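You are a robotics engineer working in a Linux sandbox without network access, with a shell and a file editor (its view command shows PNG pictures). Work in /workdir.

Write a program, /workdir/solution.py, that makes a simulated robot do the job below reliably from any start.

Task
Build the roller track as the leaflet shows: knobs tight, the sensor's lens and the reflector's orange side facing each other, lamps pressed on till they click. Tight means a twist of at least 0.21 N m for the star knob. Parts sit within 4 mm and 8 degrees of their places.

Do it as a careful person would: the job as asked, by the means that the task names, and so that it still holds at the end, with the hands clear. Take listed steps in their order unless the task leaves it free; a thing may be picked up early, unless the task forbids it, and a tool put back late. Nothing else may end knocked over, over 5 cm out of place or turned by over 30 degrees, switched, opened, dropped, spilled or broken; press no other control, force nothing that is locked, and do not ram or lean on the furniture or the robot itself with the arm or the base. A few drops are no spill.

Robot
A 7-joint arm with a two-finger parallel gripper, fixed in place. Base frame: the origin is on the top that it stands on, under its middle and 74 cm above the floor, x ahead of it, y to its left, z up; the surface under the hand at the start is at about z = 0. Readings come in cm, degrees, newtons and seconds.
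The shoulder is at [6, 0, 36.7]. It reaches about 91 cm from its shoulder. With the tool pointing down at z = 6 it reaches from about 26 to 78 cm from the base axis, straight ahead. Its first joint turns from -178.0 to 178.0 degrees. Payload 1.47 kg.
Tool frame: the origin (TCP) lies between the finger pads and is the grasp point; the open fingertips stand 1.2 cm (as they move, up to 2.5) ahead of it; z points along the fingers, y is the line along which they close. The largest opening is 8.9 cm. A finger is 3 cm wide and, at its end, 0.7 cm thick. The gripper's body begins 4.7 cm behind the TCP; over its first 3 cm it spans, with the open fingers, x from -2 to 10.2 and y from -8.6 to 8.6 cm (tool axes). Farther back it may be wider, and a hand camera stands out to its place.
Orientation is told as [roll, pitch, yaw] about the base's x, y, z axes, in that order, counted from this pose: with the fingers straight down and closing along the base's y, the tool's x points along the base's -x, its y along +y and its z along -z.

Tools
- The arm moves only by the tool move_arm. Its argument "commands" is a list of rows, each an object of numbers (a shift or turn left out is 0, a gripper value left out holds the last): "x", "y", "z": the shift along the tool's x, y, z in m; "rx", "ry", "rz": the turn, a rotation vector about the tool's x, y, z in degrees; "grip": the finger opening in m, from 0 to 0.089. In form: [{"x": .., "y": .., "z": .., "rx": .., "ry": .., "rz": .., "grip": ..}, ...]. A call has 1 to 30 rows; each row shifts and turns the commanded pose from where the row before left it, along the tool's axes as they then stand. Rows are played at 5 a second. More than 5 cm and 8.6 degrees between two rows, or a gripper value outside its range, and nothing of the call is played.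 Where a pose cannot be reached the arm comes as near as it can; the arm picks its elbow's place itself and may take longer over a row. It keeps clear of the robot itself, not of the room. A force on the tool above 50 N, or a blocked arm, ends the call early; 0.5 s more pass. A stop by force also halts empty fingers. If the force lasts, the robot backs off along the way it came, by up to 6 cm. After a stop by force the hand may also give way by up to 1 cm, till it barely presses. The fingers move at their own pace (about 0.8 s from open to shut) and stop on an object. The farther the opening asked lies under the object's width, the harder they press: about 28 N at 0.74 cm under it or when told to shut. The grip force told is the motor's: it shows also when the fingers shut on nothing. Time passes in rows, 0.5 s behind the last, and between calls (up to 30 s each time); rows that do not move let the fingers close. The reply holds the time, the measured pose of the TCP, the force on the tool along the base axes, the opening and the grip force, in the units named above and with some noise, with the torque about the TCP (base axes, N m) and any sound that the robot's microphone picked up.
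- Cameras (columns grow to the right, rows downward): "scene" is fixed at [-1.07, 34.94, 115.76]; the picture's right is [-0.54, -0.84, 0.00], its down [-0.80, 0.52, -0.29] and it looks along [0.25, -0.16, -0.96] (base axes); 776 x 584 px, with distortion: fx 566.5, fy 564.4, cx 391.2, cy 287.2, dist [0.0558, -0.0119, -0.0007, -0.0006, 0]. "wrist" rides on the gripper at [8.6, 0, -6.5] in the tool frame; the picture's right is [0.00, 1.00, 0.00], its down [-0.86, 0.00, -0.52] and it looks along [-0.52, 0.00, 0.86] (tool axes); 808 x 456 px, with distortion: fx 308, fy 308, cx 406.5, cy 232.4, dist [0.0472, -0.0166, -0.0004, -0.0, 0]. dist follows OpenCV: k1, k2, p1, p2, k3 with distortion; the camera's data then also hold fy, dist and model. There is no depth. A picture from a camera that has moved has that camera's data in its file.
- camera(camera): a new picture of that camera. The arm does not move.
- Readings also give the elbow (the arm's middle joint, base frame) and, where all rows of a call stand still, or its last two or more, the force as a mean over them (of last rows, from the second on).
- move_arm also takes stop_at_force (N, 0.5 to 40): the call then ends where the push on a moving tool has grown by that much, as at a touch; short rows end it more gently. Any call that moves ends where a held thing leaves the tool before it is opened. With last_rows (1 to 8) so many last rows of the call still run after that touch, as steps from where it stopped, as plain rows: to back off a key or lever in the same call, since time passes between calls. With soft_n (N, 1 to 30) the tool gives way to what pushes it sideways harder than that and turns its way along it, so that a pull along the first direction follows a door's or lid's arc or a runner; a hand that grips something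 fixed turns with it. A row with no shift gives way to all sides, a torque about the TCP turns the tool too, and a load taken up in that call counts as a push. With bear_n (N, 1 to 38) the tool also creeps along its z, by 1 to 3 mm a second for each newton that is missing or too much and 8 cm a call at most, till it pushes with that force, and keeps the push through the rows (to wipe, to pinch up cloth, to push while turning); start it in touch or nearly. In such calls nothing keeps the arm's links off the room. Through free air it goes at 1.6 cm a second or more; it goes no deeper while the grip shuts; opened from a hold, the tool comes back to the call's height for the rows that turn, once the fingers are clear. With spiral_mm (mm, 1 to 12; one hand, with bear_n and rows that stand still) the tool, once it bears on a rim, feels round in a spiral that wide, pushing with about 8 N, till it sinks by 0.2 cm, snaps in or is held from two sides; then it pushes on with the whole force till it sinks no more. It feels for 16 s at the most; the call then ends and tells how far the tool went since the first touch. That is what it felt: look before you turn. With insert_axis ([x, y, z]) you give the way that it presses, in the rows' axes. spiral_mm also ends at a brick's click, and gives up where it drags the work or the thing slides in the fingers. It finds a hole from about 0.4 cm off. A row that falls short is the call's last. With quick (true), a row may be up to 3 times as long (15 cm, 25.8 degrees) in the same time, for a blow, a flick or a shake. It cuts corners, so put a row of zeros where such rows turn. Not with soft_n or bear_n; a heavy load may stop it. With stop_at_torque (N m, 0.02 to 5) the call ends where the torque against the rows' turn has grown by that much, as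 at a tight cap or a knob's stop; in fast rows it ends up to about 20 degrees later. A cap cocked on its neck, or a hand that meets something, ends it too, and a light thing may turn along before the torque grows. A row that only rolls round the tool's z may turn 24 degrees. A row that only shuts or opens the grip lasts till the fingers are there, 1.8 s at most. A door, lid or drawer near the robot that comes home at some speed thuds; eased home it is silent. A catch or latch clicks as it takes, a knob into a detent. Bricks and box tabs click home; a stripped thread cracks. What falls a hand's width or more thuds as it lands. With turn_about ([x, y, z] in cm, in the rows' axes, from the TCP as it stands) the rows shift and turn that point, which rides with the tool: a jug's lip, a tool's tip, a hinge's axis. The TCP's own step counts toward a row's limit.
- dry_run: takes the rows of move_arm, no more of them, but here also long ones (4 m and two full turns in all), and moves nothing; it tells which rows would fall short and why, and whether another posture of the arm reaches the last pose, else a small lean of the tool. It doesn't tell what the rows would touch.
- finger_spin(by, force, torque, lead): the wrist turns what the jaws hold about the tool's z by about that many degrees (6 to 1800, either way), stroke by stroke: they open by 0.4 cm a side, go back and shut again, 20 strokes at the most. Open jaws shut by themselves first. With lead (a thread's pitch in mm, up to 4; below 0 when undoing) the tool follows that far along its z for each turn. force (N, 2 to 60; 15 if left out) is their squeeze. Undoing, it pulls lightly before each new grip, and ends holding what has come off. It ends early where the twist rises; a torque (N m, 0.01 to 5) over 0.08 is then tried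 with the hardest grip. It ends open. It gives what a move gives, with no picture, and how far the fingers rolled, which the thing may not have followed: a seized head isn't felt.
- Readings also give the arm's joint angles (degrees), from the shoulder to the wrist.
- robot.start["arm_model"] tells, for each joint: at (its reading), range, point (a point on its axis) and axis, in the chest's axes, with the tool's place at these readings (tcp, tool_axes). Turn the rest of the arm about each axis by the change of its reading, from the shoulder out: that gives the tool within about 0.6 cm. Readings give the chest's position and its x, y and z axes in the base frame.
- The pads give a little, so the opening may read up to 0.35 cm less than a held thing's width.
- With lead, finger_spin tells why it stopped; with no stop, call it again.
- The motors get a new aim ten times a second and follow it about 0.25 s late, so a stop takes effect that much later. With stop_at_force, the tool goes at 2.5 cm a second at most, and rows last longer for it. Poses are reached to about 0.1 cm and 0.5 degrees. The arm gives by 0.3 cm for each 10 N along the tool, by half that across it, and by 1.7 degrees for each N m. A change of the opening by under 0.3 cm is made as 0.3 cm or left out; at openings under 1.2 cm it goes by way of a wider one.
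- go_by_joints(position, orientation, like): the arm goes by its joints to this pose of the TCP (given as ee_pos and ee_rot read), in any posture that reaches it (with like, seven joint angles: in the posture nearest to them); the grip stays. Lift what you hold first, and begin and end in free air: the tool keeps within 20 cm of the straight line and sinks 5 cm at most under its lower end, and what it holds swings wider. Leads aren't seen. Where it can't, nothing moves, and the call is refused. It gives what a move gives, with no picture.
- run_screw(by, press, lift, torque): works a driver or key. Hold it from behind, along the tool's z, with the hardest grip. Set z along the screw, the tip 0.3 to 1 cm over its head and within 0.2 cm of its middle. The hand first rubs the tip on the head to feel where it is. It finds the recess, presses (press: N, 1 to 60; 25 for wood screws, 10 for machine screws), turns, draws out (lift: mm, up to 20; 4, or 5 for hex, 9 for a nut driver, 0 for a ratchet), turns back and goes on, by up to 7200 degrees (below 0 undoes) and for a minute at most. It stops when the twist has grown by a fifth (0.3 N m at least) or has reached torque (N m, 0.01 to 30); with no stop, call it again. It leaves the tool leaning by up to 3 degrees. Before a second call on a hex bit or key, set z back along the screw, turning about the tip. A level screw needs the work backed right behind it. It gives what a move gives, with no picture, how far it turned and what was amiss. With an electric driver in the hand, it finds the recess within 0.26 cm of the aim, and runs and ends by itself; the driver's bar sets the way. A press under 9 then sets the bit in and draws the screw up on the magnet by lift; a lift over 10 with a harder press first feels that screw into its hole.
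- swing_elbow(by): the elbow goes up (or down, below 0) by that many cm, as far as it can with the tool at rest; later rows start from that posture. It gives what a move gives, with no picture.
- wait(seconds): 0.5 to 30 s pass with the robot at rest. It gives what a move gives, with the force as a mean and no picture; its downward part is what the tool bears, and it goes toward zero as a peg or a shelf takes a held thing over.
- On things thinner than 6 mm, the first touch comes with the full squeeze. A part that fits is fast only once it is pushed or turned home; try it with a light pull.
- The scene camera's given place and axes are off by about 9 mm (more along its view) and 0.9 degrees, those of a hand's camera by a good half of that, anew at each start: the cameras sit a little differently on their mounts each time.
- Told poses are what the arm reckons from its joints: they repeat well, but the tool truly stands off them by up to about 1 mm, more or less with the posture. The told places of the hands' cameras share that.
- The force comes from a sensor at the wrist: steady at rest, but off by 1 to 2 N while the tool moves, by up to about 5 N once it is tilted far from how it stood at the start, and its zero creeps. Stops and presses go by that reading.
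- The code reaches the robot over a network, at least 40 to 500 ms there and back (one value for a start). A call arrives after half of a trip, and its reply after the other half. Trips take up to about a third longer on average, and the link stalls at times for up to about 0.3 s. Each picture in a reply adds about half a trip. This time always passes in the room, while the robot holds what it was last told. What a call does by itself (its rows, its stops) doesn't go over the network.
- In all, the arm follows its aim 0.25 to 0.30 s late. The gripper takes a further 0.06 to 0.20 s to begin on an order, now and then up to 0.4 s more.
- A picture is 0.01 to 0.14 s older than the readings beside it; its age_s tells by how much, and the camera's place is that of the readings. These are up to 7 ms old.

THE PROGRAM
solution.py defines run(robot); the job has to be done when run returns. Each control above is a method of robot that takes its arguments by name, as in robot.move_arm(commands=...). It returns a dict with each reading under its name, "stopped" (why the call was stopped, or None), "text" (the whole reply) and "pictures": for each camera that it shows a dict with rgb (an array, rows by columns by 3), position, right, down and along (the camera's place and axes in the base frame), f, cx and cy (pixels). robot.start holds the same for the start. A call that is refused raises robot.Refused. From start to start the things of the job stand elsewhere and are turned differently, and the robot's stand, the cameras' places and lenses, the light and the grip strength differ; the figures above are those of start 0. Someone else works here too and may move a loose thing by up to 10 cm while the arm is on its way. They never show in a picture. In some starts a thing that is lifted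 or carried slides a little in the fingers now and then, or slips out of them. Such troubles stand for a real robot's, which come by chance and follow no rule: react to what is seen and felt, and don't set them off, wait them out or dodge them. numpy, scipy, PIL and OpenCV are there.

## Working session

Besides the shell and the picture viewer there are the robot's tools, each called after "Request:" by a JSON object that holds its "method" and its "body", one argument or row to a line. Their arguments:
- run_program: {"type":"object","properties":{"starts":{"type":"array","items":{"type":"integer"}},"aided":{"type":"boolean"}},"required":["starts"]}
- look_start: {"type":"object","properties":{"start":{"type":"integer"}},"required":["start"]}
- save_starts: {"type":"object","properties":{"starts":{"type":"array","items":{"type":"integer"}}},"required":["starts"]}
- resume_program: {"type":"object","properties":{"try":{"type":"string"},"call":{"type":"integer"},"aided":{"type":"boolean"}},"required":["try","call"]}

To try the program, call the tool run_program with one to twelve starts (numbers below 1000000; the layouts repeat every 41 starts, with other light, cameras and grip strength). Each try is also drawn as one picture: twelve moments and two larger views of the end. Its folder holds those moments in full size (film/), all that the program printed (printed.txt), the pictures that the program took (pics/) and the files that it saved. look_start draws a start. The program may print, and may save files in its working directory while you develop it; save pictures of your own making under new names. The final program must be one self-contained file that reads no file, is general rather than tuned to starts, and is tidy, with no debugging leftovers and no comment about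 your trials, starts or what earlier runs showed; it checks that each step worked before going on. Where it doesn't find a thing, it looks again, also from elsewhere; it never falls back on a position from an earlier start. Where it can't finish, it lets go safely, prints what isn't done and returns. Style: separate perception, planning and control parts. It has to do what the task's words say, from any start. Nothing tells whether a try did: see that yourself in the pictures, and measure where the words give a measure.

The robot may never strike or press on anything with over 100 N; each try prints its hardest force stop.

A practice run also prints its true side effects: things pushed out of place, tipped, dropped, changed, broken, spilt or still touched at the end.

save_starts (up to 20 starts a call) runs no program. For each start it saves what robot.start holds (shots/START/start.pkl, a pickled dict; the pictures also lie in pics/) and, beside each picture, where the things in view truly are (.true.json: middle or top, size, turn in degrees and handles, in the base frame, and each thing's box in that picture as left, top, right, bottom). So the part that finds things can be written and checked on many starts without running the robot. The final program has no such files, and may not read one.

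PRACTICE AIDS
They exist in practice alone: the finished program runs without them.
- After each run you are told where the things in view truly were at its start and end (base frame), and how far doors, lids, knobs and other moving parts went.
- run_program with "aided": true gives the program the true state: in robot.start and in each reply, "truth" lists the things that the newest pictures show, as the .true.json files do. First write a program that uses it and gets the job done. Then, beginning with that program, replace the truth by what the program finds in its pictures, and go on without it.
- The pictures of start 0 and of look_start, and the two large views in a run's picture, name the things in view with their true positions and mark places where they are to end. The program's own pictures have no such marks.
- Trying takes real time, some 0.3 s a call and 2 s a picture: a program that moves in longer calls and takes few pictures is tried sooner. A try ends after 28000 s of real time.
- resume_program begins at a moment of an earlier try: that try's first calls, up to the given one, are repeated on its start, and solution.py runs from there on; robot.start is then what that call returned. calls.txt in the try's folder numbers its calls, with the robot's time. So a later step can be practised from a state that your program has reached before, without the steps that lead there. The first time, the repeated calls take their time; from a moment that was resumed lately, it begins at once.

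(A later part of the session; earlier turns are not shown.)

View /workdir/v/a.png

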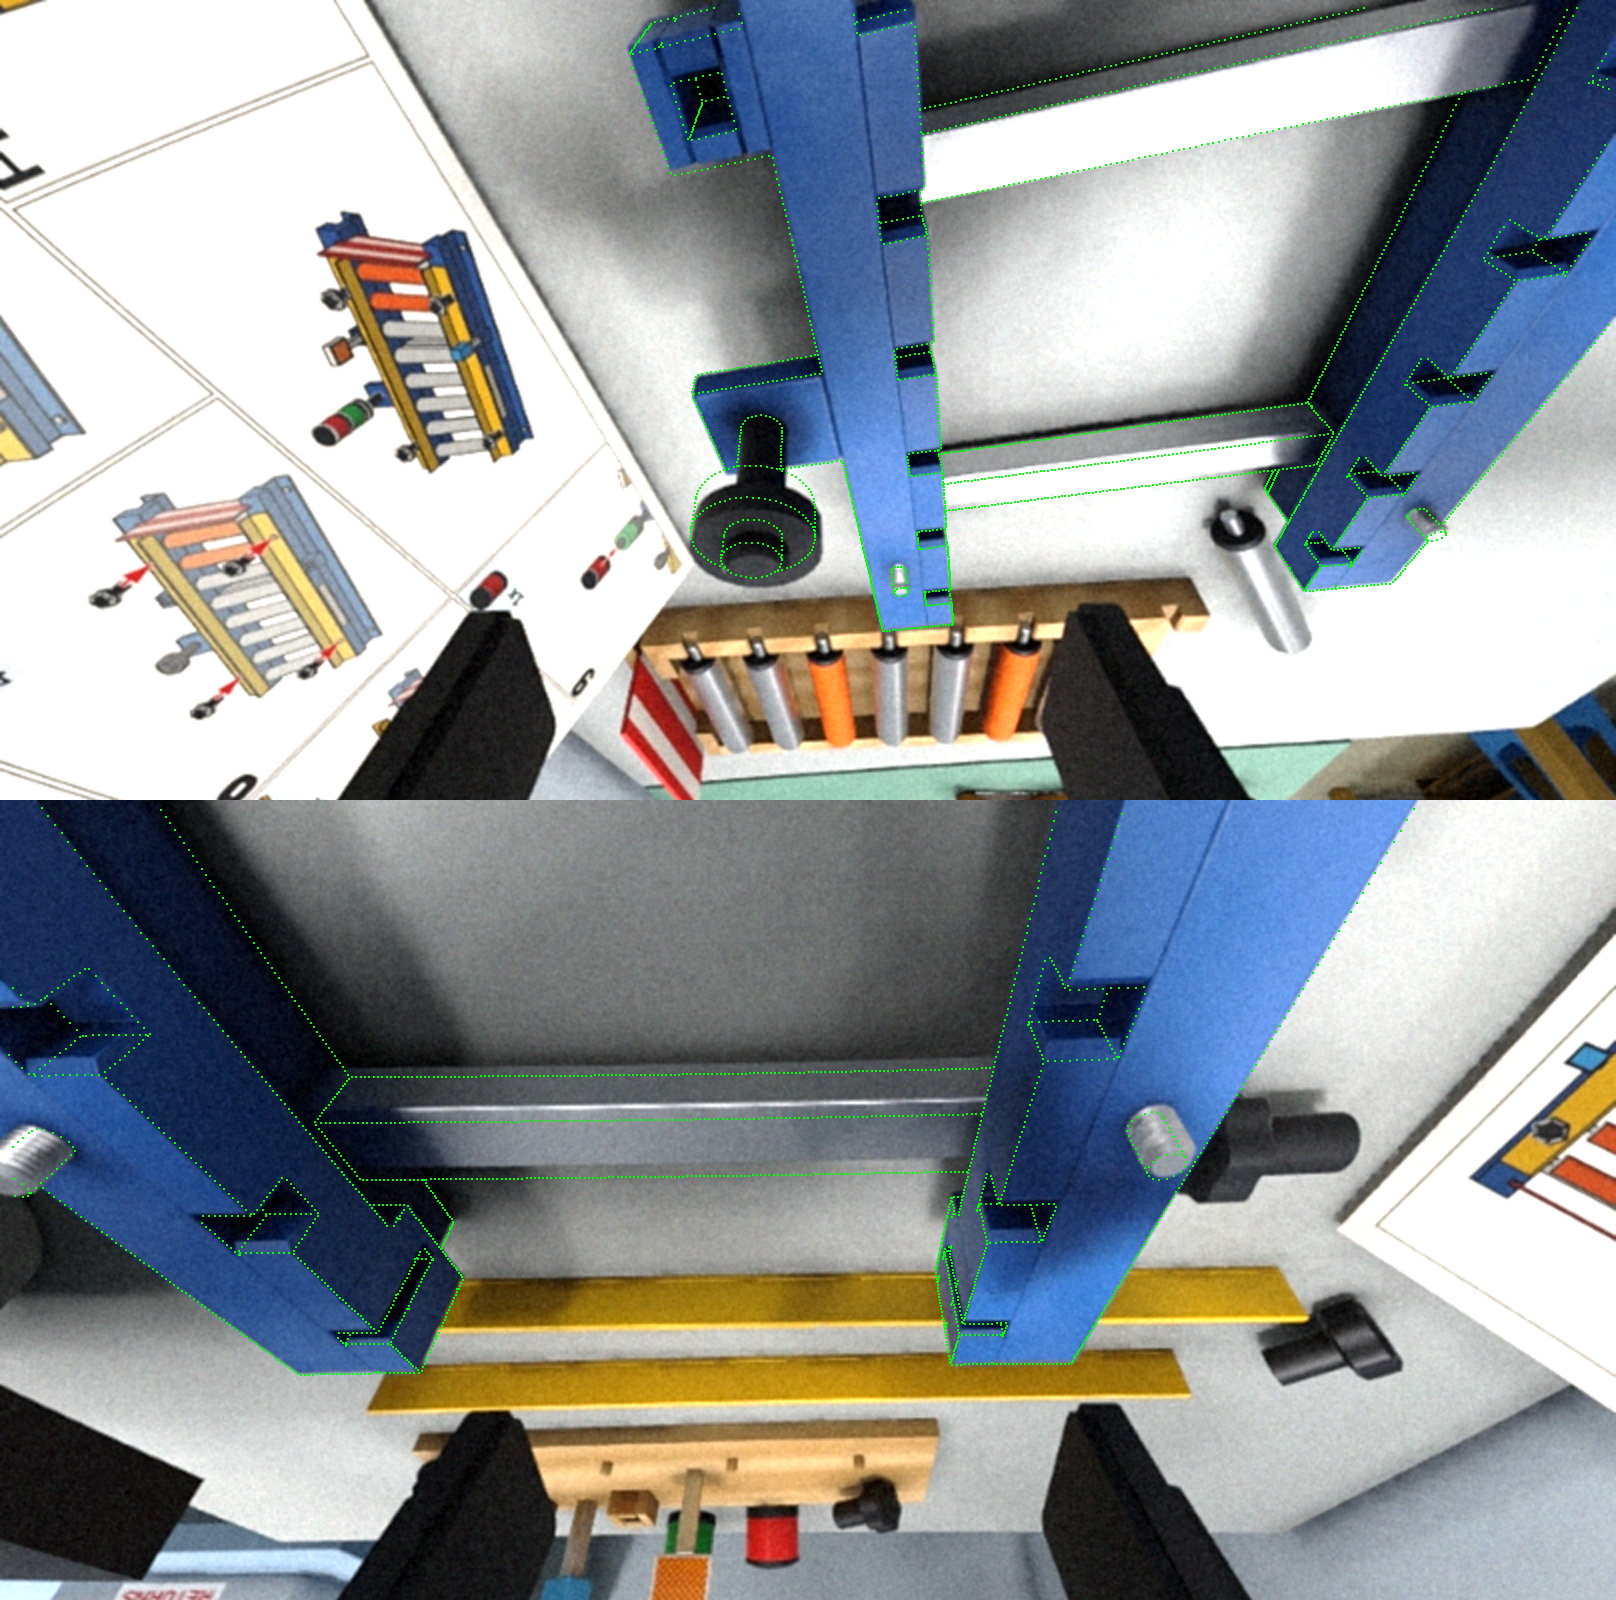

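```bash
cd /workdir; ls; wc -l src/* *.py; cat src/a_head.py src/b_geometry.py
```

```text
__pycache__
ba.py
dev.py
ex.py
geo0.py
he0.npy
kin.py
m0.py
m1.py
mont.py
pics
poses0.pkl
rect.py
runs
shots
solution.py
src
start0
v
   13 src/a_head.py
  247 src/b_geometry.py
  126 src/c_shapes.py
  263 src/d_vision.py
   63 ba.py
   20 dev.py
   40 ex.py
   13 geo0.py
   44 kin.py
    9 m0.py
   15 m1.py
   13 mont.py
   17 rect.py
   35 solution.py
  918 total
"""Builds the roller track that the leaflet shows.

Parts of this file: geometry and the shapes of the kit; perception (pictures to poses);
planning (grips, views and free paths); control (the arm); the job itself.
Lengths are in cm. A pose is a 4 x 4 matrix in the robot's base frame.
"""
import itertools
import re

import cv2
import numpy as np
from scipy import ndimage
from scipy.spatial.transform import Rotation


# ======================================================================================
# Geometry
# ======================================================================================

X, Y, Z = np.eye(3)


def unit(v):
    return v / (np.linalg.norm(v, axis=-1, keepdims=True) + 1e-12)


def spin(axis, degrees):
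    """Rotation matrices about coordinate axis 0, 1 or 2."""
    angle = np.radians(degrees)
    i, j = (axis + 1) % 3, (axis + 2) % 3
    matrix = np.zeros(np.shape(angle) + (3, 3))
    matrix[..., axis, axis] = 1
    matrix[..., i, i] = matrix[..., j, j] = np.cos(angle)
    matrix[..., j, i] = np.sin(angle)
    matrix[..., i, j] = -np.sin(angle)
    return matrix


def pose(position=(0, 0, 0), rotation=np.eye(3)):
    matrix = np.eye(4)
    matrix[:3, :3], matrix[:3, 3] = rotation, position
    return matrix


def turned(axis, degrees):
    return pose(rotation=spin(axis, degrees))


def flat_pose(x, y, yaw, z=0.0):
    return pose((x, y, z), spin(2, yaw))


def inverse(matrix):
    return pose(-matrix[:3, :3].T @ matrix[:3, 3], matrix[:3, :3].T)


def apply(matrix, points):
    return np.asarray(points, float) @ matrix[:3, :3].T + matrix[:3, 3]


def shifted(matrix, by):
    return pose(matrix[:3, 3] + by, matrix[:3, :3])


def nudged(matrix, step):
    """The pose shifted by step[:3] and turned about its origin by the vector step[3:] (rad)."""
    return pose(matrix[:3, 3] + step[:3], Rotation.from_rotvec(step[3:]).as_matrix() @ matrix[:3, :3])


def difference(a, b):
    """The step that nudges pose a into pose b."""
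    return np.r_[b[:3, 3] - a[:3, 3], Rotation.from_matrix(b[:3, :3] @ a[:3, :3].T).as_rotvec()]


def apart(a, b):
    """Distance (cm) and angle (degrees) between two poses."""
    step = difference(a, b)
    return np.linalg.norm(step[:3]), np.degrees(np.linalg.norm(step[3:]))


def between(a, b, shift=1.0, angle=5.0):
    """Poses on the straight way from a (left out) to b, at most shift and angle apart."""
    step = difference(a, b)
    far, turn = apart(a, b)
    count = int(max(1, np.ceil(far / shift), np.ceil(turn / angle)))
    return [nudged(a, step * (i + 1) / count) for i in range(count)]


def angle_between(a, b):
    return np.degrees(np.arccos(np.clip(unit(a) @ unit(b), -1, 1)))


def heading(v):
    return np.degrees(np.arctan2(v[1], v[0]))


def wrapped(degrees):
    return (degrees + 180) % 360 - 180


def aligning(a, b):
    """The smallest rotation that takes direction a to direction b."""
    axis = np.cross(a, b)
    return Rotation.from_rotvec(unit(axis) * np.arctan2(np.linalg.norm(axis), a @ b)).as_matrix()


class Solid:
    """A union of painted boxes and cylinders; a cylinder's axis is its own z."""

    def __init__(self, round_, centre, axes, half, paint):
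        self.round, self.centre, self.axes, self.half, self.paint = round_, centre, axes, half, paint

    def fields(self):
        return self.round, self.centre, self.axes, self.half, self.paint

    def __len__(self):
        return len(self.round)

    def __add__(self, other):
        return union([self, other])

    def __getitem__(self, which):
        return Solid(*(field[which] for field in self.fields()))

    def at(self, matrix):
        return Solid(self.round, apply(matrix, self.centre), matrix[:3, :3] @ self.axes, self.half, self.paint)

    def bounds(self):
        """Lower and upper corners of a box along the axes around each piece."""
        boxy = np.einsum('nij,nj->ni', np.abs(self.axes), self.half)
        along = np.abs(self.axes[:, :, 2])
        rounded = along * self.half[:, 2:] + np.sqrt(np.clip(1 - along ** 2, 0, 1)) * self.half[:, :1]
        reach = np.where(self.round[:, None], rounded, boxy)
        return self.centre - reach, self.centre + reach

    def distance(self, points, limit=3.0):
        """Signed distance of each point from the surface, capped at limit (one or one a point)."""
        flat = points.reshape(-1, 3)
        result = np.broadcast_to(limit, points.shape[:-1]).astype(float).ravel()
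        low, high = self.bounds()
        margin = result.max()
        close = ((low - margin < flat.max(0)) & (high + margin > flat.min(0))).all(1)
        for i in np.nonzero(close)[0]:
            near = np.nonzero(((flat > low[i] - margin) & (flat < high[i] + margin)).all(1))[0]
            local = np.abs((flat[near] - self.centre[i]) @ self.axes[i])
            if self.round[i]:
                out = np.c_[np.hypot(local[:, 0], local[:, 1]), local[:, 2]] - self.half[i, 1:]
            else:
                out = local - self.half[i]
            gap = np.sqrt((np.maximum(out, 0) ** 2).sum(1)) + np.minimum(out.max(1), 0)
            result[near] = np.minimum(result[near], gap)
        return result.reshape(points.shape[:-1])

    def cast(self, eye, rays):
        """Where unit rays from eye first hit: depth (inf if not), piece (-1 if not), normal."""
        depth, piece, normal = np.full(len(rays), np.inf), np.full(len(rays), -1), np.zeros_like(rays)
        offset = self.centre - eye
        reach = (self.half ** 2).sum(1)
        span = (offset ** 2).sum(1)
        along = offset @ rays.T
        i, k = np.nonzero((span < reach)[:, None] | ((along > 0) & ((span - reach)[:, None] < along ** 2)))
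        if not len(i):
            return depth, piece, normal
        start = -np.einsum('ni,nij->nj', offset, self.axes)[i]
        way = np.einsum('ni,nij->nj', rays[k], self.axes[i])
        way[np.abs(way) < 1e-9] = 1e-9
        middle, spread = -start / way, self.half[i] / np.abs(way)
        enter, leave = middle - spread, middle + spread
        tube = self.round[i]
        a = (way[tube, :2] ** 2).sum(1)
        b = (start[tube, :2] * way[tube, :2]).sum(1) / a
        root = b * b - ((start[tube, :2] ** 2).sum(1) - self.half[i[tube], 0] ** 2) / a
        root = np.sign(root) * np.sqrt(np.abs(root))
        enter[tube, :2], leave[tube, :2] = (-b - root)[:, None], (-b + root)[:, None]
        first = enter.max(1)
        hits = np.nonzero((first < leave.min(1)) & (first > 0))[0]
        hits = hits[np.argsort(first[hits], kind='stable')]
        hits = hits[np.unique(k[hits], return_index=True)[1]]
        face = enter[hits].argmax(1)
        local = -np.eye(3)[face] * np.sign(way[hits])
        side = tube[hits] & (face < 2)
        local[side] = unit((start[hits] + first[hits, None] * way[hits])[side] * (1, 1, 0))
        depth[k[hits]], piece[k[hits]] = first[hits], i[hits]
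        normal[k[hits]] = np.einsum('nij,nj->ni', self.axes[i[hits]], local)
        return depth, piece, normal

    def outline(self, eye, spacing):
        """Points and tangents on all edges, and on the cylinders' flanks as seen from eye."""
        points, tangents = [], []
        for tube, centre, axes, half in zip(self.round, self.centre, self.axes, self.half):
            if tube:
                count = int(max(8, 2 * np.pi * half[0] / spacing))
                ring = spin(2, np.arange(count) * 360 / count)
                local = [ring[:, :, 0] * half[0] + end * half[2] * Z for end in (-1, 1)]
                way = [ring[:, :, 1]] * 2
                seen_from = (eye - centre) @ axes
                spread = np.degrees(np.arccos(min(1, half[0] / (np.hypot(*seen_from[:2]) + 1e-9))))
                steps = spaced(half[2], spacing)[:, None] * Z
                for side in (-1, 1):
                    local.append(spin(2, heading(seen_from) + side * spread)[:, 0] * half[0] + steps)
                    way.append(np.broadcast_to(Z, steps.shape))
            else:
                local, way = [], []
                for axis in range(3):
                    steps = spaced(half[axis], spacing)[:, None] * np.eye(3)[axis]
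                    corners = np.roll([(0, 1, 1), (0, 1, -1), (0, -1, 1), (0, -1, -1)], axis, 1) * half
                    local.append((corners[:, None] + steps).reshape(-1, 3))
                    way.append(np.broadcast_to(np.eye(3)[axis], local[-1].shape))
            points.append(np.concatenate(local) @ axes.T + centre)
            tangents.append(np.concatenate(way) @ axes.T)
        return np.concatenate(points), np.concatenate(tangents)

    def skin(self, spacing):
        """Points on the outer surface, with their normals and paints."""
        points, normals, paints = [], [], []
        for tube, centre, axes, half, paint in zip(*self.fields()):
            local, out = [], []
            steps = [np.linspace(-h, h, int(np.ceil(2 * h / spacing)) + 1) for h in half]
            if tube:
                count = int(max(8, 2 * np.pi * half[0] / spacing))
                ring = spin(2, np.arange(count) * 360 / count)[:, :, 0]
                local.append((ring * half[0] + steps[2][:, None, None] * Z).reshape(-1, 3))
                out.append(np.tile(ring, (len(steps[2]), 1)))
            for axis in ((2,) if tube else range(3)):
                for side in (-1, 1):
                    grid = [[side * half[i]] if i == axis else steps[i] for i in range(3)]
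                    face = np.stack(np.meshgrid(*grid), -1).reshape(-1, 3)
                    local.append(face[np.hypot(face[:, 0], face[:, 1]) < half[0]] if tube else face)
                    out.append(np.broadcast_to(side * np.eye(3)[axis], local[-1].shape))
            points.append(np.concatenate(local) @ axes.T + centre)
            normals.append(np.concatenate(out) @ axes.T)
            paints.append(np.full(len(points[-1]), paint))
        points, normals, paints = map(np.concatenate, (points, normals, paints))
        outer = self.distance(points + 0.02 * normals) > 0.01
        return points[outer], normals[outer], paints[outer]


def spaced(half, spacing):
    count = int(max(1, round(2 * half / spacing)))
    return ((np.arange(count) + 0.5) / count * 2 - 1) * half


def union(solids):
    return Solid(*(np.concatenate(field) for field in zip(*(solid.fields() for solid in solids))))


def box(xs, ys, zs, paint):
    ends = np.array([xs, ys, zs], float)
    half = np.abs(ends[:, 1] - ends[:, 0]) / 2
    return Solid(np.array([False]), ends.mean(1)[None], np.eye(3)[None], half[None], np.array([paint]))


def rod(radius, zs, paint, at=(0, 0)):
    centre = np.array([[at[0], at[1], np.mean(zs)]], float)
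    half = np.array([[radius, radius, abs(zs[1] - zs[0]) / 2]])
    return Solid(np.array([True]), centre, np.eye(3)[None], half, np.array([paint]))


def around(middle, half):
    return middle - half, middle + half
```

```bash
cd /workdir; cat src/c_shapes.py src/d_vision.py
```

```text
# ======================================================================================
# The shapes of the kit, its holders and the hand
# ======================================================================================

BLUE, CYAN, YELLOW, ORANGE, RED, GREEN, WOOD, BLACK, WHITE, METAL, PLAIN = range(11)

# The frame's x points to the lamp's side, its y from the end stop to the first roller.
FRAME_TOP = 6.0
ROLLER_SLOTS = 17.85 - 4.6 * np.arange(8)
STOP_SLOT = -18.55
STUDS = [(x, y) for x in (10.0, -10.0) for y in (15.25, -11.75)]
STUD_TOP = 7.1
SOCKET_X, SOCKET_Y = 12.55, -3.9
POST, POST_SEAT = (13.8, 5.9), 10.6
RAIL_PLATE = 0.3
RACK_SLOTS = 4.18 * np.arange(8) - 16.0
RACK_STOP, RACK_FLOOR, RACK_AXLE = 16.7, 0.8, 2.4
BOARD_TOP = 1.2
LAMP_HEIGHT = 3.4


def socket_shape(x, y, zs, paint):
    walls = []
    for side in (-1, 1):
        walls.append(box((x + side * 0.58, x + side * 1.25), around(y, 1.25), zs, paint))
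        walls.append(box(around(x, 0.58), (y + side * 0.58, y + side * 1.25), zs, paint))
    return union(walls)


def frame_shape():
    pieces = []
    cuts = [-20.45, *around(STOP_SLOT, 0.28)]
    cuts += [edge for slot in ROLLER_SLOTS[::-1] for edge in around(slot, 0.6)] + [20.45]
    length = around(0, 20.45)
    for side in (-1, 1):
        strip = (7.8 * side, 9.0 * side)
        pieces += [box(strip, cuts[i:i + 2], (4.8, FRAME_TOP), BLUE) for i in range(0, len(cuts), 2)]
        pieces += [box(strip, (cuts[2], 20.45), (3.5, 4.8), BLUE), box(strip, cuts[:2], (3.0, 4.8), BLUE),
                   box(strip, (cuts[2], -17.0), (3.0, 3.5), BLUE), box(strip, (-20.45, -17.0), (2.5, 3.0), BLUE),
                   box((9.0 * side, 11.3 * side), length, (4.0, FRAME_TOP), BLUE),
                   box((9.0 * side, 9.8 * side), length, (0.3, 4.0), BLUE),
                   box((9.0 * side, 12.0 * side), length, (0.0, 0.3), BLUE),
                   socket_shape(SOCKET_X * side, SOCKET_Y, (3.2, FRAME_TOP), BLUE)]
    pieces += [box((-9.0, 9.0), around(y, 1.0), (0.0, 2.0), METAL) for y in (-15.5, 0.0, 15.5)]
    pieces += [rod(0.3, (FRAME_TOP, STUD_TOP), METAL, stud) for stud in STUDS]
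    pieces += [box((11.3, 15.6), around(POST[1], 2.0), (5.0, FRAME_TOP), BLUE),
               rod(0.7, (FRAME_TOP, 9.4), BLACK, POST), rod(1.8, (9.4, POST_SEAT), BLACK, POST),
               rod(0.85, (POST_SEAT, POST_SEAT + 0.8), BLACK, POST)]
    return union(pieces)


def rack_shape():
    cuts = [-18.0] + [edge for slot in RACK_SLOTS for edge in around(slot, 0.55)] + [RACK_STOP - 0.4]
    pieces = [box((-18.0, 18.1), (-9.45, 9.45), (0, RACK_FLOOR), WOOD)]
    for side in (-1, 1):
        wall = (7.65 * side, 9.45 * side)
        pieces += [box(cuts[i:i + 2], wall, (2.1, 3.0), WOOD) for i in range(0, len(cuts), 2)]
        pieces += [box((cuts[0], cuts[-1]), wall, (RACK_FLOOR, 2.1), WOOD),
                   box((15.3, cuts[-1]), (4.9 * side, 7.65 * side), (RACK_FLOOR, 3.0), WOOD),
                   box((17.1, 18.1), (4.9 * side, 9.45 * side), (RACK_FLOOR, 3.0), WOOD)]
    return union(pieces)


def board_shape():
    pieces = [box((-15.0, 15.0), (-5.45, 5.45), (0, BOARD_TOP), WOOD)]
    pieces += [rod(0.25, (BOARD_TOP, 2.0), WOOD, (x, 3.0)) for x in (-12.2, -4.7, 2.8, 10.3)]
    pieces += [socket_shape(x, -3.0, (BOARD_TOP, 3.2), WOOD) for x in (-12.0, -4.8)]
    return union(pieces)


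def roller_shape(paint):
    return union([rod(1.25, (-7.15, 7.15), paint), rod(0.3, (-8.8, 8.8), METAL),
                  rod(1.22, (7.15, 7.3), BLACK), rod(1.22, (-7.3, -7.15), BLACK)])


def stop_shape():
    return union([box((-0.2, 0.2), (-8.8, 8.8), (z, z + 1.4), WHITE if i % 2 else RED)
                  for i, z in enumerate(1.4 * np.arange(5) - 3.5)])


def rail_shape():
    """The origin lies on the underside, midway between the holes; the wall is on the +x side."""
    return (box((-1.25, 1.95), (-18.7, 18.7), (0, RAIL_PLATE), YELLOW)
            + box((1.95, 2.25), (-18.7, 18.7), (0, 2.4), YELLOW))


def hand_tip(opening):
    """How far the fingertips stand ahead of the TCP."""
    return np.sqrt(5.5 ** 2 - (opening / 2 - 0.9) ** 2) - 3.0


def finger_shapes(opening, grow=0.0):
    tip, pieces = hand_tip(opening), []
    for side in (-1, 1):
        def across(near, far):
            return side * (opening / 2 + near - grow), side * (opening / 2 + far + grow)
        pieces += [box(around(0, 1.55 + grow), across(0, 0.65), (tip - 4.0, tip + grow), BLACK),
                   box(around(0, 0.95 + grow), across(0.65, 1.2), (tip - 4.0, tip - 0.85 + grow), BLACK),
                   box(around(0, 1.4 + grow), across(0.2, 1.7), (tip - 7.0, tip - 4.0 + grow), BLACK),
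                   box(around(0, 1.1 + grow), across(1.7, 4.5), (tip - 8.5, tip - 5.0 + grow), BLACK)]
    return union(pieces)


FRAME, RACK, BOARD = frame_shape(), rack_shape(), board_shape()
PEDESTAL = box((-20.0, 15.0), (-15.0, 20.0), (7.0, 10.0), PLAIN)
LEAFLET = box((-0.1, 0.1), (-21.0, 21.0), (0.0, 30.0), PLAIN)

SHAPES = {
    'steel roller': roller_shape(METAL),
    'brake roller': roller_shape(ORANGE),
    'end stop': stop_shape(),
    'guide rail': rail_shape(),
    'star knob': rod(0.8, (0, 2.6), BLACK) + rod(1.55, (2.6, 3.9), BLACK),
    'sensor': union([box(around(0, 0.45), around(0, 0.45), (0, 5.0), METAL),
                     box(around(0, 1.1), around(0, 1.0), (5.0, 8.0), CYAN),
                     rod(0.6, (1.1, 1.25), RED).at(pose((0, 0, 6.8), spin(1, 90)))]),
    'reflector': union([box(around(0, 0.45), around(0, 0.45), (0, 5.0), METAL),
                        box(around(0, 0.55), around(0, 1.6), (5.0, 8.0), WHITE),
                        box((0.55, 0.6), around(0, 1.45), (5.15, 7.85), ORANGE)]),
    'green lamp': union([rod(1.8, (0, 0.8), BLACK), rod(1.8, (0.8, LAMP_HEIGHT), GREEN),
                         rod(0.85, (LAMP_HEIGHT, LAMP_HEIGHT + 0.8), BLACK)]),
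    'red lamp': union([rod(1.8, (0, 0.8), BLACK), rod(1.8, (0.8, LAMP_HEIGHT), RED),
                       rod(1.8, (LAMP_HEIGHT, LAMP_HEIGHT + 0.2), BLACK)]),
}


# ======================================================================================
# Perception: pictures, colours and the fitting of shapes to edges
# ======================================================================================

# Paint: hue (degrees), its tolerance, least and greatest saturation.
COLOURS = {BLUE: (221, 16, 0.30, 2), CYAN: (202, 10, 0.40, 2), YELLOW: (45, 9, 0.56, 2),
           ORANGE: (22, 9, 0.66, 2), RED: (1, 12, 0.48, 2), GREEN: (133, 22, 0.48, 2), WOOD: (32, 9, 0.26, 0.66)}


def ramp(value, zero, one):
    return np.clip((value - zero) / (one - zero), 0, 1)


def sample(image, pixels):
    """Values of an image at pixel positions given in an array of any shape."""
    flat = pixels.reshape(-1, 2).astype(np.float32)
    rows = -(-len(flat) // 1024)
    grid = np.resize(flat, (rows, 1024, 2))
    values = cv2.remap(image, grid, None, cv2.INTER_LINEAR, borderMode=cv2.BORDER_REPLICATE)
    return values.reshape(rows * 1024, -1)[:len(flat)].reshape(pixels.shape[:-1] + image.shape[2:])


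class Camera:
    """What is learnt about a camera: how it truly sits, and how the grey table looks in it."""

    def __init__(self):
        self.mount = np.eye(4)
        self.grey = None
        self.calibrated = False

    def balance(self, pictures):
        pixels = np.concatenate([cv2.blur(rgb, (5, 5))[::4, ::4].reshape(-1, 3) for rgb in pictures]) + 1.0
        pixels = pixels[pixels.mean(1) > 0.6 * np.median(pixels)]
        tint = np.log(pixels / pixels.mean(1, keepdims=True))
        centre = np.zeros(3)
        for reach in (0.25, 0.12, 0.06, 0.04):
            close = np.linalg.norm(tint - centre, axis=1) < reach
            centre = np.median(tint[close], axis=0)
        self.grey = np.median(pixels[close], axis=0)


class View:
    """One picture, with the pose that it was taken from."""

    def __init__(self, picture, camera, tool=None, opening=None):
        self.rgb, self.camera, self.tool, self.opening = np.ascontiguousarray(picture['rgb']), camera, tool, opening
        axes = Rotation.from_matrix(np.array([picture['right'], picture['down'], picture['along']]).T)
        self.told = pose(picture['position'], axes.as_matrix())
        self.slack = np.zeros(6)
        self.focal = np.array([picture['f'], picture.get('fy', picture['f'])])
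        self.middle = np.array([picture['cx'], picture['cy']])
        self.bend = np.array(picture.get('dist', np.zeros(5)), float)
        self.size = np.array(self.rgb.shape[1::-1])
        self.maps = {}
        self.update()

    def update(self):
        self.pose = nudged(self.told @ self.camera.mount, self.slack)
        self.eye = self.pose[:3, 3]

    def project(self, points):
        local = (points - self.eye) @ self.pose[:3, :3]
        depth = np.maximum(local[..., 2], 1e-3)
        x, y = local[..., 0] / depth, local[..., 1] / depth
        square = np.minimum(x * x + y * y, 2.8)
        k1, k2, p1, p2, k3 = self.bend
        scale = 1 + square * (k1 + square * (k2 + square * k3))
        skew = np.where(square < 2.8, 1.0, 0.0)
        return self.middle + self.focal * np.stack([x * scale + skew * (2 * p1 * x * y + p2 * (square + 2 * x * x)),
                                                    y * scale + skew * (2 * p2 * x * y + p1 * (square + 2 * y * y))], -1)

    def rays(self, pixels):
        matrix = np.array([[self.focal[0], 0, self.middle[0]], [0, self.focal[1], self.middle[1]], [0, 0, 1]])
        flat = cv2.undistortPoints(np.array(pixels, float).reshape(-1, 1, 2), matrix, self.bend).reshape(-1, 2)
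        return unit(np.c_[flat, np.ones(len(flat))]) @ self.pose[:3, :3].T

    def shows(self, pixels, border=3):
        """Whether pixels lie in the picture; before calibration, the fingers' corner is left out."""
        inside = ((pixels > border) & (pixels < self.size - 1 - border)).all(-1)
        if self.tool is not None and not self.camera.calibrated:
            inside &= (pixels[..., 1] < 0.55 * self.size[1]) | (np.abs(pixels[..., 0] / self.size[0] - 0.5) < 0.07)
        return inside

    def fingers(self, grow=0.12):
        if self.tool is None or not self.camera.calibrated:
            return FRAME[:0]
        return finger_shapes(self.opening, grow).at(nudged(self.tool, np.r_[self.slack[:3], 0, 0, 0]))

    def image(self):
        """The picture, slightly smoothed, in units of the table's grey."""
        if 'image' not in self.maps:
            self.maps['image'] = cv2.GaussianBlur((self.rgb / self.camera.grey).astype(np.float32), (0, 0), 0.7)
        return self.maps['image']

    def likeness(self, paint):
        """For each pixel, how well its colour goes with a paint, from 0 to 1."""
        if 'hsv' not in self.maps:
            self.maps['hsv'] = cv2.cvtColor(self.image(), cv2.COLOR_RGB2HSV)
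        if paint not in self.maps:
            hue, saturation, value = cv2.split(self.maps['hsv'])
            saturation = saturation * value / (value + 0.04)
            if paint in COLOURS:
                middle, spread, low, high = COLOURS[paint]
                like = (ramp(np.abs(wrapped(hue - middle)), spread + 3, spread - 3)
                        * ramp(saturation, low - 0.07, low + 0.07) * ramp(saturation, high + 0.07, high - 0.07)
                        * ramp(value, 0.08, 0.18))
            elif paint == BLACK:
                like = ramp(value, 0.62, 0.38) * ramp(saturation * value, 0.17, 0.09)
            elif paint == WHITE:
                like = ramp(saturation, 0.36, 0.2) * ramp(value, 0.3, 0.5)
            else:
                like = np.ones_like(value)
            self.maps[paint] = like.astype(np.float32)
        return self.maps[paint]

    def forget(self):
        self.maps = {}


class Contour:
    """The edges of a solid that a view should show, and where the picture has them."""

    def __init__(self, solid, view, others=None, gap=4.0, fingers=None):
        self.view = view
        scale = np.linalg.norm(solid.centre - view.eye, axis=1).mean() / view.focal[0]
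        points, tangents = solid.outline(view.eye, gap * scale)
        keep = view.shows(view.project(points))
        points, tangents = points[keep], tangents[keep]
        rays = unit(points - view.eye)
        depth = np.linalg.norm(points - view.eye, axis=1)
        across = np.cross(rays, tangents)
        fingers = view.fingers() if fingers is None else fingers
        scene = union([solid, fingers] + ([] if others is None else [others]))
        keep = (solid.cast(view.eye, rays)[0] > depth - 0.06) & (np.linalg.norm(across, axis=1) > 0.25)
        keep &= scene[len(solid):].cast(view.eye, rays)[0] > depth - 0.5
        points, tangents, rays, depth, across = (a[keep] for a in (points, tangents, rays, depth, unit(across)))
        sides = []
        for sign in (-1, 1):
            beside = unit(rays + sign * across * 1.6 / view.focal[0])
            far, piece, normal = scene.cast(view.eye, beside)
            hit = view.eye + beside * np.minimum(far, 1e3)[:, None]
            sides.append((piece, normal, hit, np.where(piece < 0, PLAIN, scene.paint[piece])))
        (piece_a, normal_a, hit_a, paint_a), (piece_b, normal_b, hit_b, paint_b) = sides
        own = np.stack([(piece >= 0) & (piece < len(solid)) for piece in (piece_a, piece_b)], 1)
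        on_finger = np.stack([(piece >= len(solid)) & (piece < len(solid) + len(fingers))
                              for piece in (piece_a, piece_b)], 1).any(1)
        crease = ((normal_a * normal_b).sum(1) < 0.8) | (np.abs(((hit_a - hit_b) * normal_a).sum(1)) > 0.25)
        border = (paint_a != paint_b) | ~own.all(1)
        keep = own.any(1) & (border | crease) & ~(on_finger & (paint_a == paint_b))
        self.points, self.border, self.own = points[keep], border[keep], own[keep]
        self.paints = np.stack([paint_a, paint_b], 1)[keep]
        self.pixels = view.project(self.points)
        self.along = unit(view.project(self.points + 0.01 * tangents[keep]) - self.pixels)
        self.normal = self.along[:, ::-1] * (1, -1)
        toward = view.project(self.points + 0.01 * across[keep]) - self.pixels
        self.normal *= np.sign((self.normal * toward).sum(1))[:, None]
        self.slope = np.stack([((view.project(self.points + 0.01 * axis) - self.pixels) * self.normal).sum(1) * 100
                               for axis in np.eye(3)], 1)

    def search(self, reach):
        """Offsets (pixels, along the normals) of the best edges within reach, and their quality."""
        if not len(self.points):
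            return np.zeros(0), np.zeros(0)
        steps = np.arange(-np.ceil(reach) - 3, np.ceil(reach) + 4)
        line = self.pixels[:, None] + steps[:, None] * self.normal[:, None]
        colour = np.mean([sample(self.view.image(), line + aside * self.along[:, None])
                          for aside in (-1.5, 0, 1.5)], 0)
        change = colour[:, 2:] - colour[:, :-2]
        light = change.mean(2, keepdims=True)
        size = np.sqrt(light[..., 0] ** 2 + 1.5 * ((change - light) ** 2).sum(2))
        before, here, after = size[:, 1:-3], size[:, 2:-2], size[:, 3:-1]
        strength = here / (colour[:, 3:-3].mean(2) + 0.15)
        quality = np.where((here >= before) & (here > after), ramp(strength, 0.04, 0.2) + 0.3 * np.minimum(strength, 1), 0)
        for paint in np.unique(self.paints):
            if paint < METAL:
                rows = (self.paints == paint).any(1)
                like = sample(self.view.likeness(paint), line[rows])
                for side, seen in enumerate((like[:, 1:-5], like[:, 5:-1])):
                    expected = (self.paints[rows, side] == paint)[:, None]
                    mine = self.own[rows, side][:, None]
                    quality[rows] *= np.where(expected, np.where(mine, 0.1 + 0.9 * seen, 0.6 + 0.4 * seen),
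                                              1 - (0.4 if paint in (BLACK, WHITE) else 0.75) * seen)
        best = (quality * np.exp(-(steps[3:-3] / reach) ** 2)).argmax(1)
        pick = np.arange(len(best)), best
        fine = 0.5 * (before[pick] - after[pick]) / (before[pick] - 2 * here[pick] + after[pick] - 1e-6)
        return steps[3:-3][best] + np.clip(fine, -0.5, 0.5), np.minimum(quality[pick], 1)

    def rows(self, origin):
        """How the edges move along their normals when the solid is nudged about origin."""
        return np.c_[self.slope, np.cross(self.points - origin, self.slope)]


def robust_step(rows, offsets, weights, scale, stiffness, pull):
    """The step that best explains the offsets, held to pull by the stiffness matrix."""
    step = np.zeros(rows.shape[1])
    for widen in (2.0, 1.3, 1.0, 1.0):
        weight = weights / (1 + ((offsets - rows @ step) / (scale * widen)) ** 2) ** 2 / (4 * scale) ** 2
        normal = rows.T @ (rows * weight[:, None]) + stiffness
        step = np.linalg.solve(normal, rows.T @ (weight * offsets) + stiffness @ pull)
    return step, normal


def stiffness_of(shift, turn, axes=np.eye(3)):
    """Stiffness that lets a pose stray by about shift (cm) and turn (degrees) along the axes."""
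    matrix = np.zeros((6, 6))
    matrix[:3, :3] = axes / (np.ones(3) * shift) ** 2 @ axes.T
    matrix[3:, 3:] = axes / np.radians(np.ones(3) * turn) ** 2 @ axes.T
    return matrix


def fit(shape, start, views, others, stiffness, reaches=(10, 6, 4, 2.5, 2), gap=4.0, pivot=None, anchor=None):
    """Moves a shape from start onto its edges; gives the pose and the share of its border found."""
    middle = pose(shape.centre.mean(0) if pivot is None else pivot)
    here, anchor = start @ middle, (start if anchor is None else anchor) @ middle
    shape = shape.at(inverse(middle))
    found = 0.0
    for reach in reaches:
        contours = [Contour(shape.at(here), view, others, gap) for view in views]
        rows = np.concatenate([contour.rows(here[:3, 3]) for contour in contours])
        if len(rows) < 8:
            return start, 0.0
        border = np.concatenate([contour.border for contour in contours])
        offsets, quality = map(np.concatenate, zip(*(contour.search(reach) for contour in contours)))
        step, _ = robust_step(rows, offsets, quality * np.where(border, 1, 0.4), max(0.6, reach / 3), stiffness,
                              difference(here, anchor))
        here = nudged(here, step)
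        found = (border * ramp(quality, 0.05, 0.4) * ramp(np.abs(offsets - rows @ step), 1.8, 0.8)).sum() / (border.sum() + 4)
    return here @ inverse(middle), found


def calibrate(frame, views, camera, reaches=(22, 16, 11, 8, 5, 4, 3, 2, 2)):
    """Finds the frame's pose and the camera's true seat together, from views of the frame."""
    count = len(views)
    stiffness = np.zeros((12 + 6 * count,) * 2)
    stiffness[:6, :6] = stiffness_of((5, 5, 0.05), (0.03, 0.03, 10))
    stiffness[6:12, 6:12] = stiffness_of(0.6, 1.0)
    for reach in reaches:
        rows, offsets, weights = [], [], []
        for i, view in enumerate(views):
            contour = Contour(FRAME.at(frame), view, gap=5.0)
            offset, quality = contour.search(reach)
            block = np.zeros((len(offset), len(stiffness)))
            own = -contour.rows(view.eye)
            block[:, :6] = contour.rows(frame[:3, 3])
            block[:, 6:12] = np.c_[own[:, :3] @ view.told[:3, :3], own[:, 3:] @ view.told[:3, :3]]
            block[:, 12 + 6 * i:18 + 6 * i] = own
            stiffness[12 + 6 * i:18 + 6 * i, 12 + 6 * i:18 + 6 * i] = stiffness_of(0.05, 0.06)
            rows.append(block)
            offsets.append(offset)
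            weights.append(quality * np.where(contour.border, 1, 0.3 if reach < 6 else 0))
        rows, offsets, weights = map(np.concatenate, (rows, offsets, weights))
        level = flat_pose(*frame[:2, 3], heading(frame[:3, 0]))
        pull = np.concatenate([difference(frame, level), difference(camera.mount, np.eye(4))]
                              + [-view.slack for view in views])
        step, _ = robust_step(rows, offsets, weights, max(0.5, reach / 3), stiffness, pull)
        frame, camera.mount = nudged(frame, step[:6]), nudged(camera.mount, step[6:12])
        camera.calibrated = camera.calibrated or reach < 5
        for i, view in enumerate(views):
            view.slack = view.slack + step[12 + 6 * i:18 + 6 * i]
            view.update()
    return frame, (weights * (np.abs(offsets - rows @ step) < 1)).sum() / (weights.sum() + 1e-6)
```

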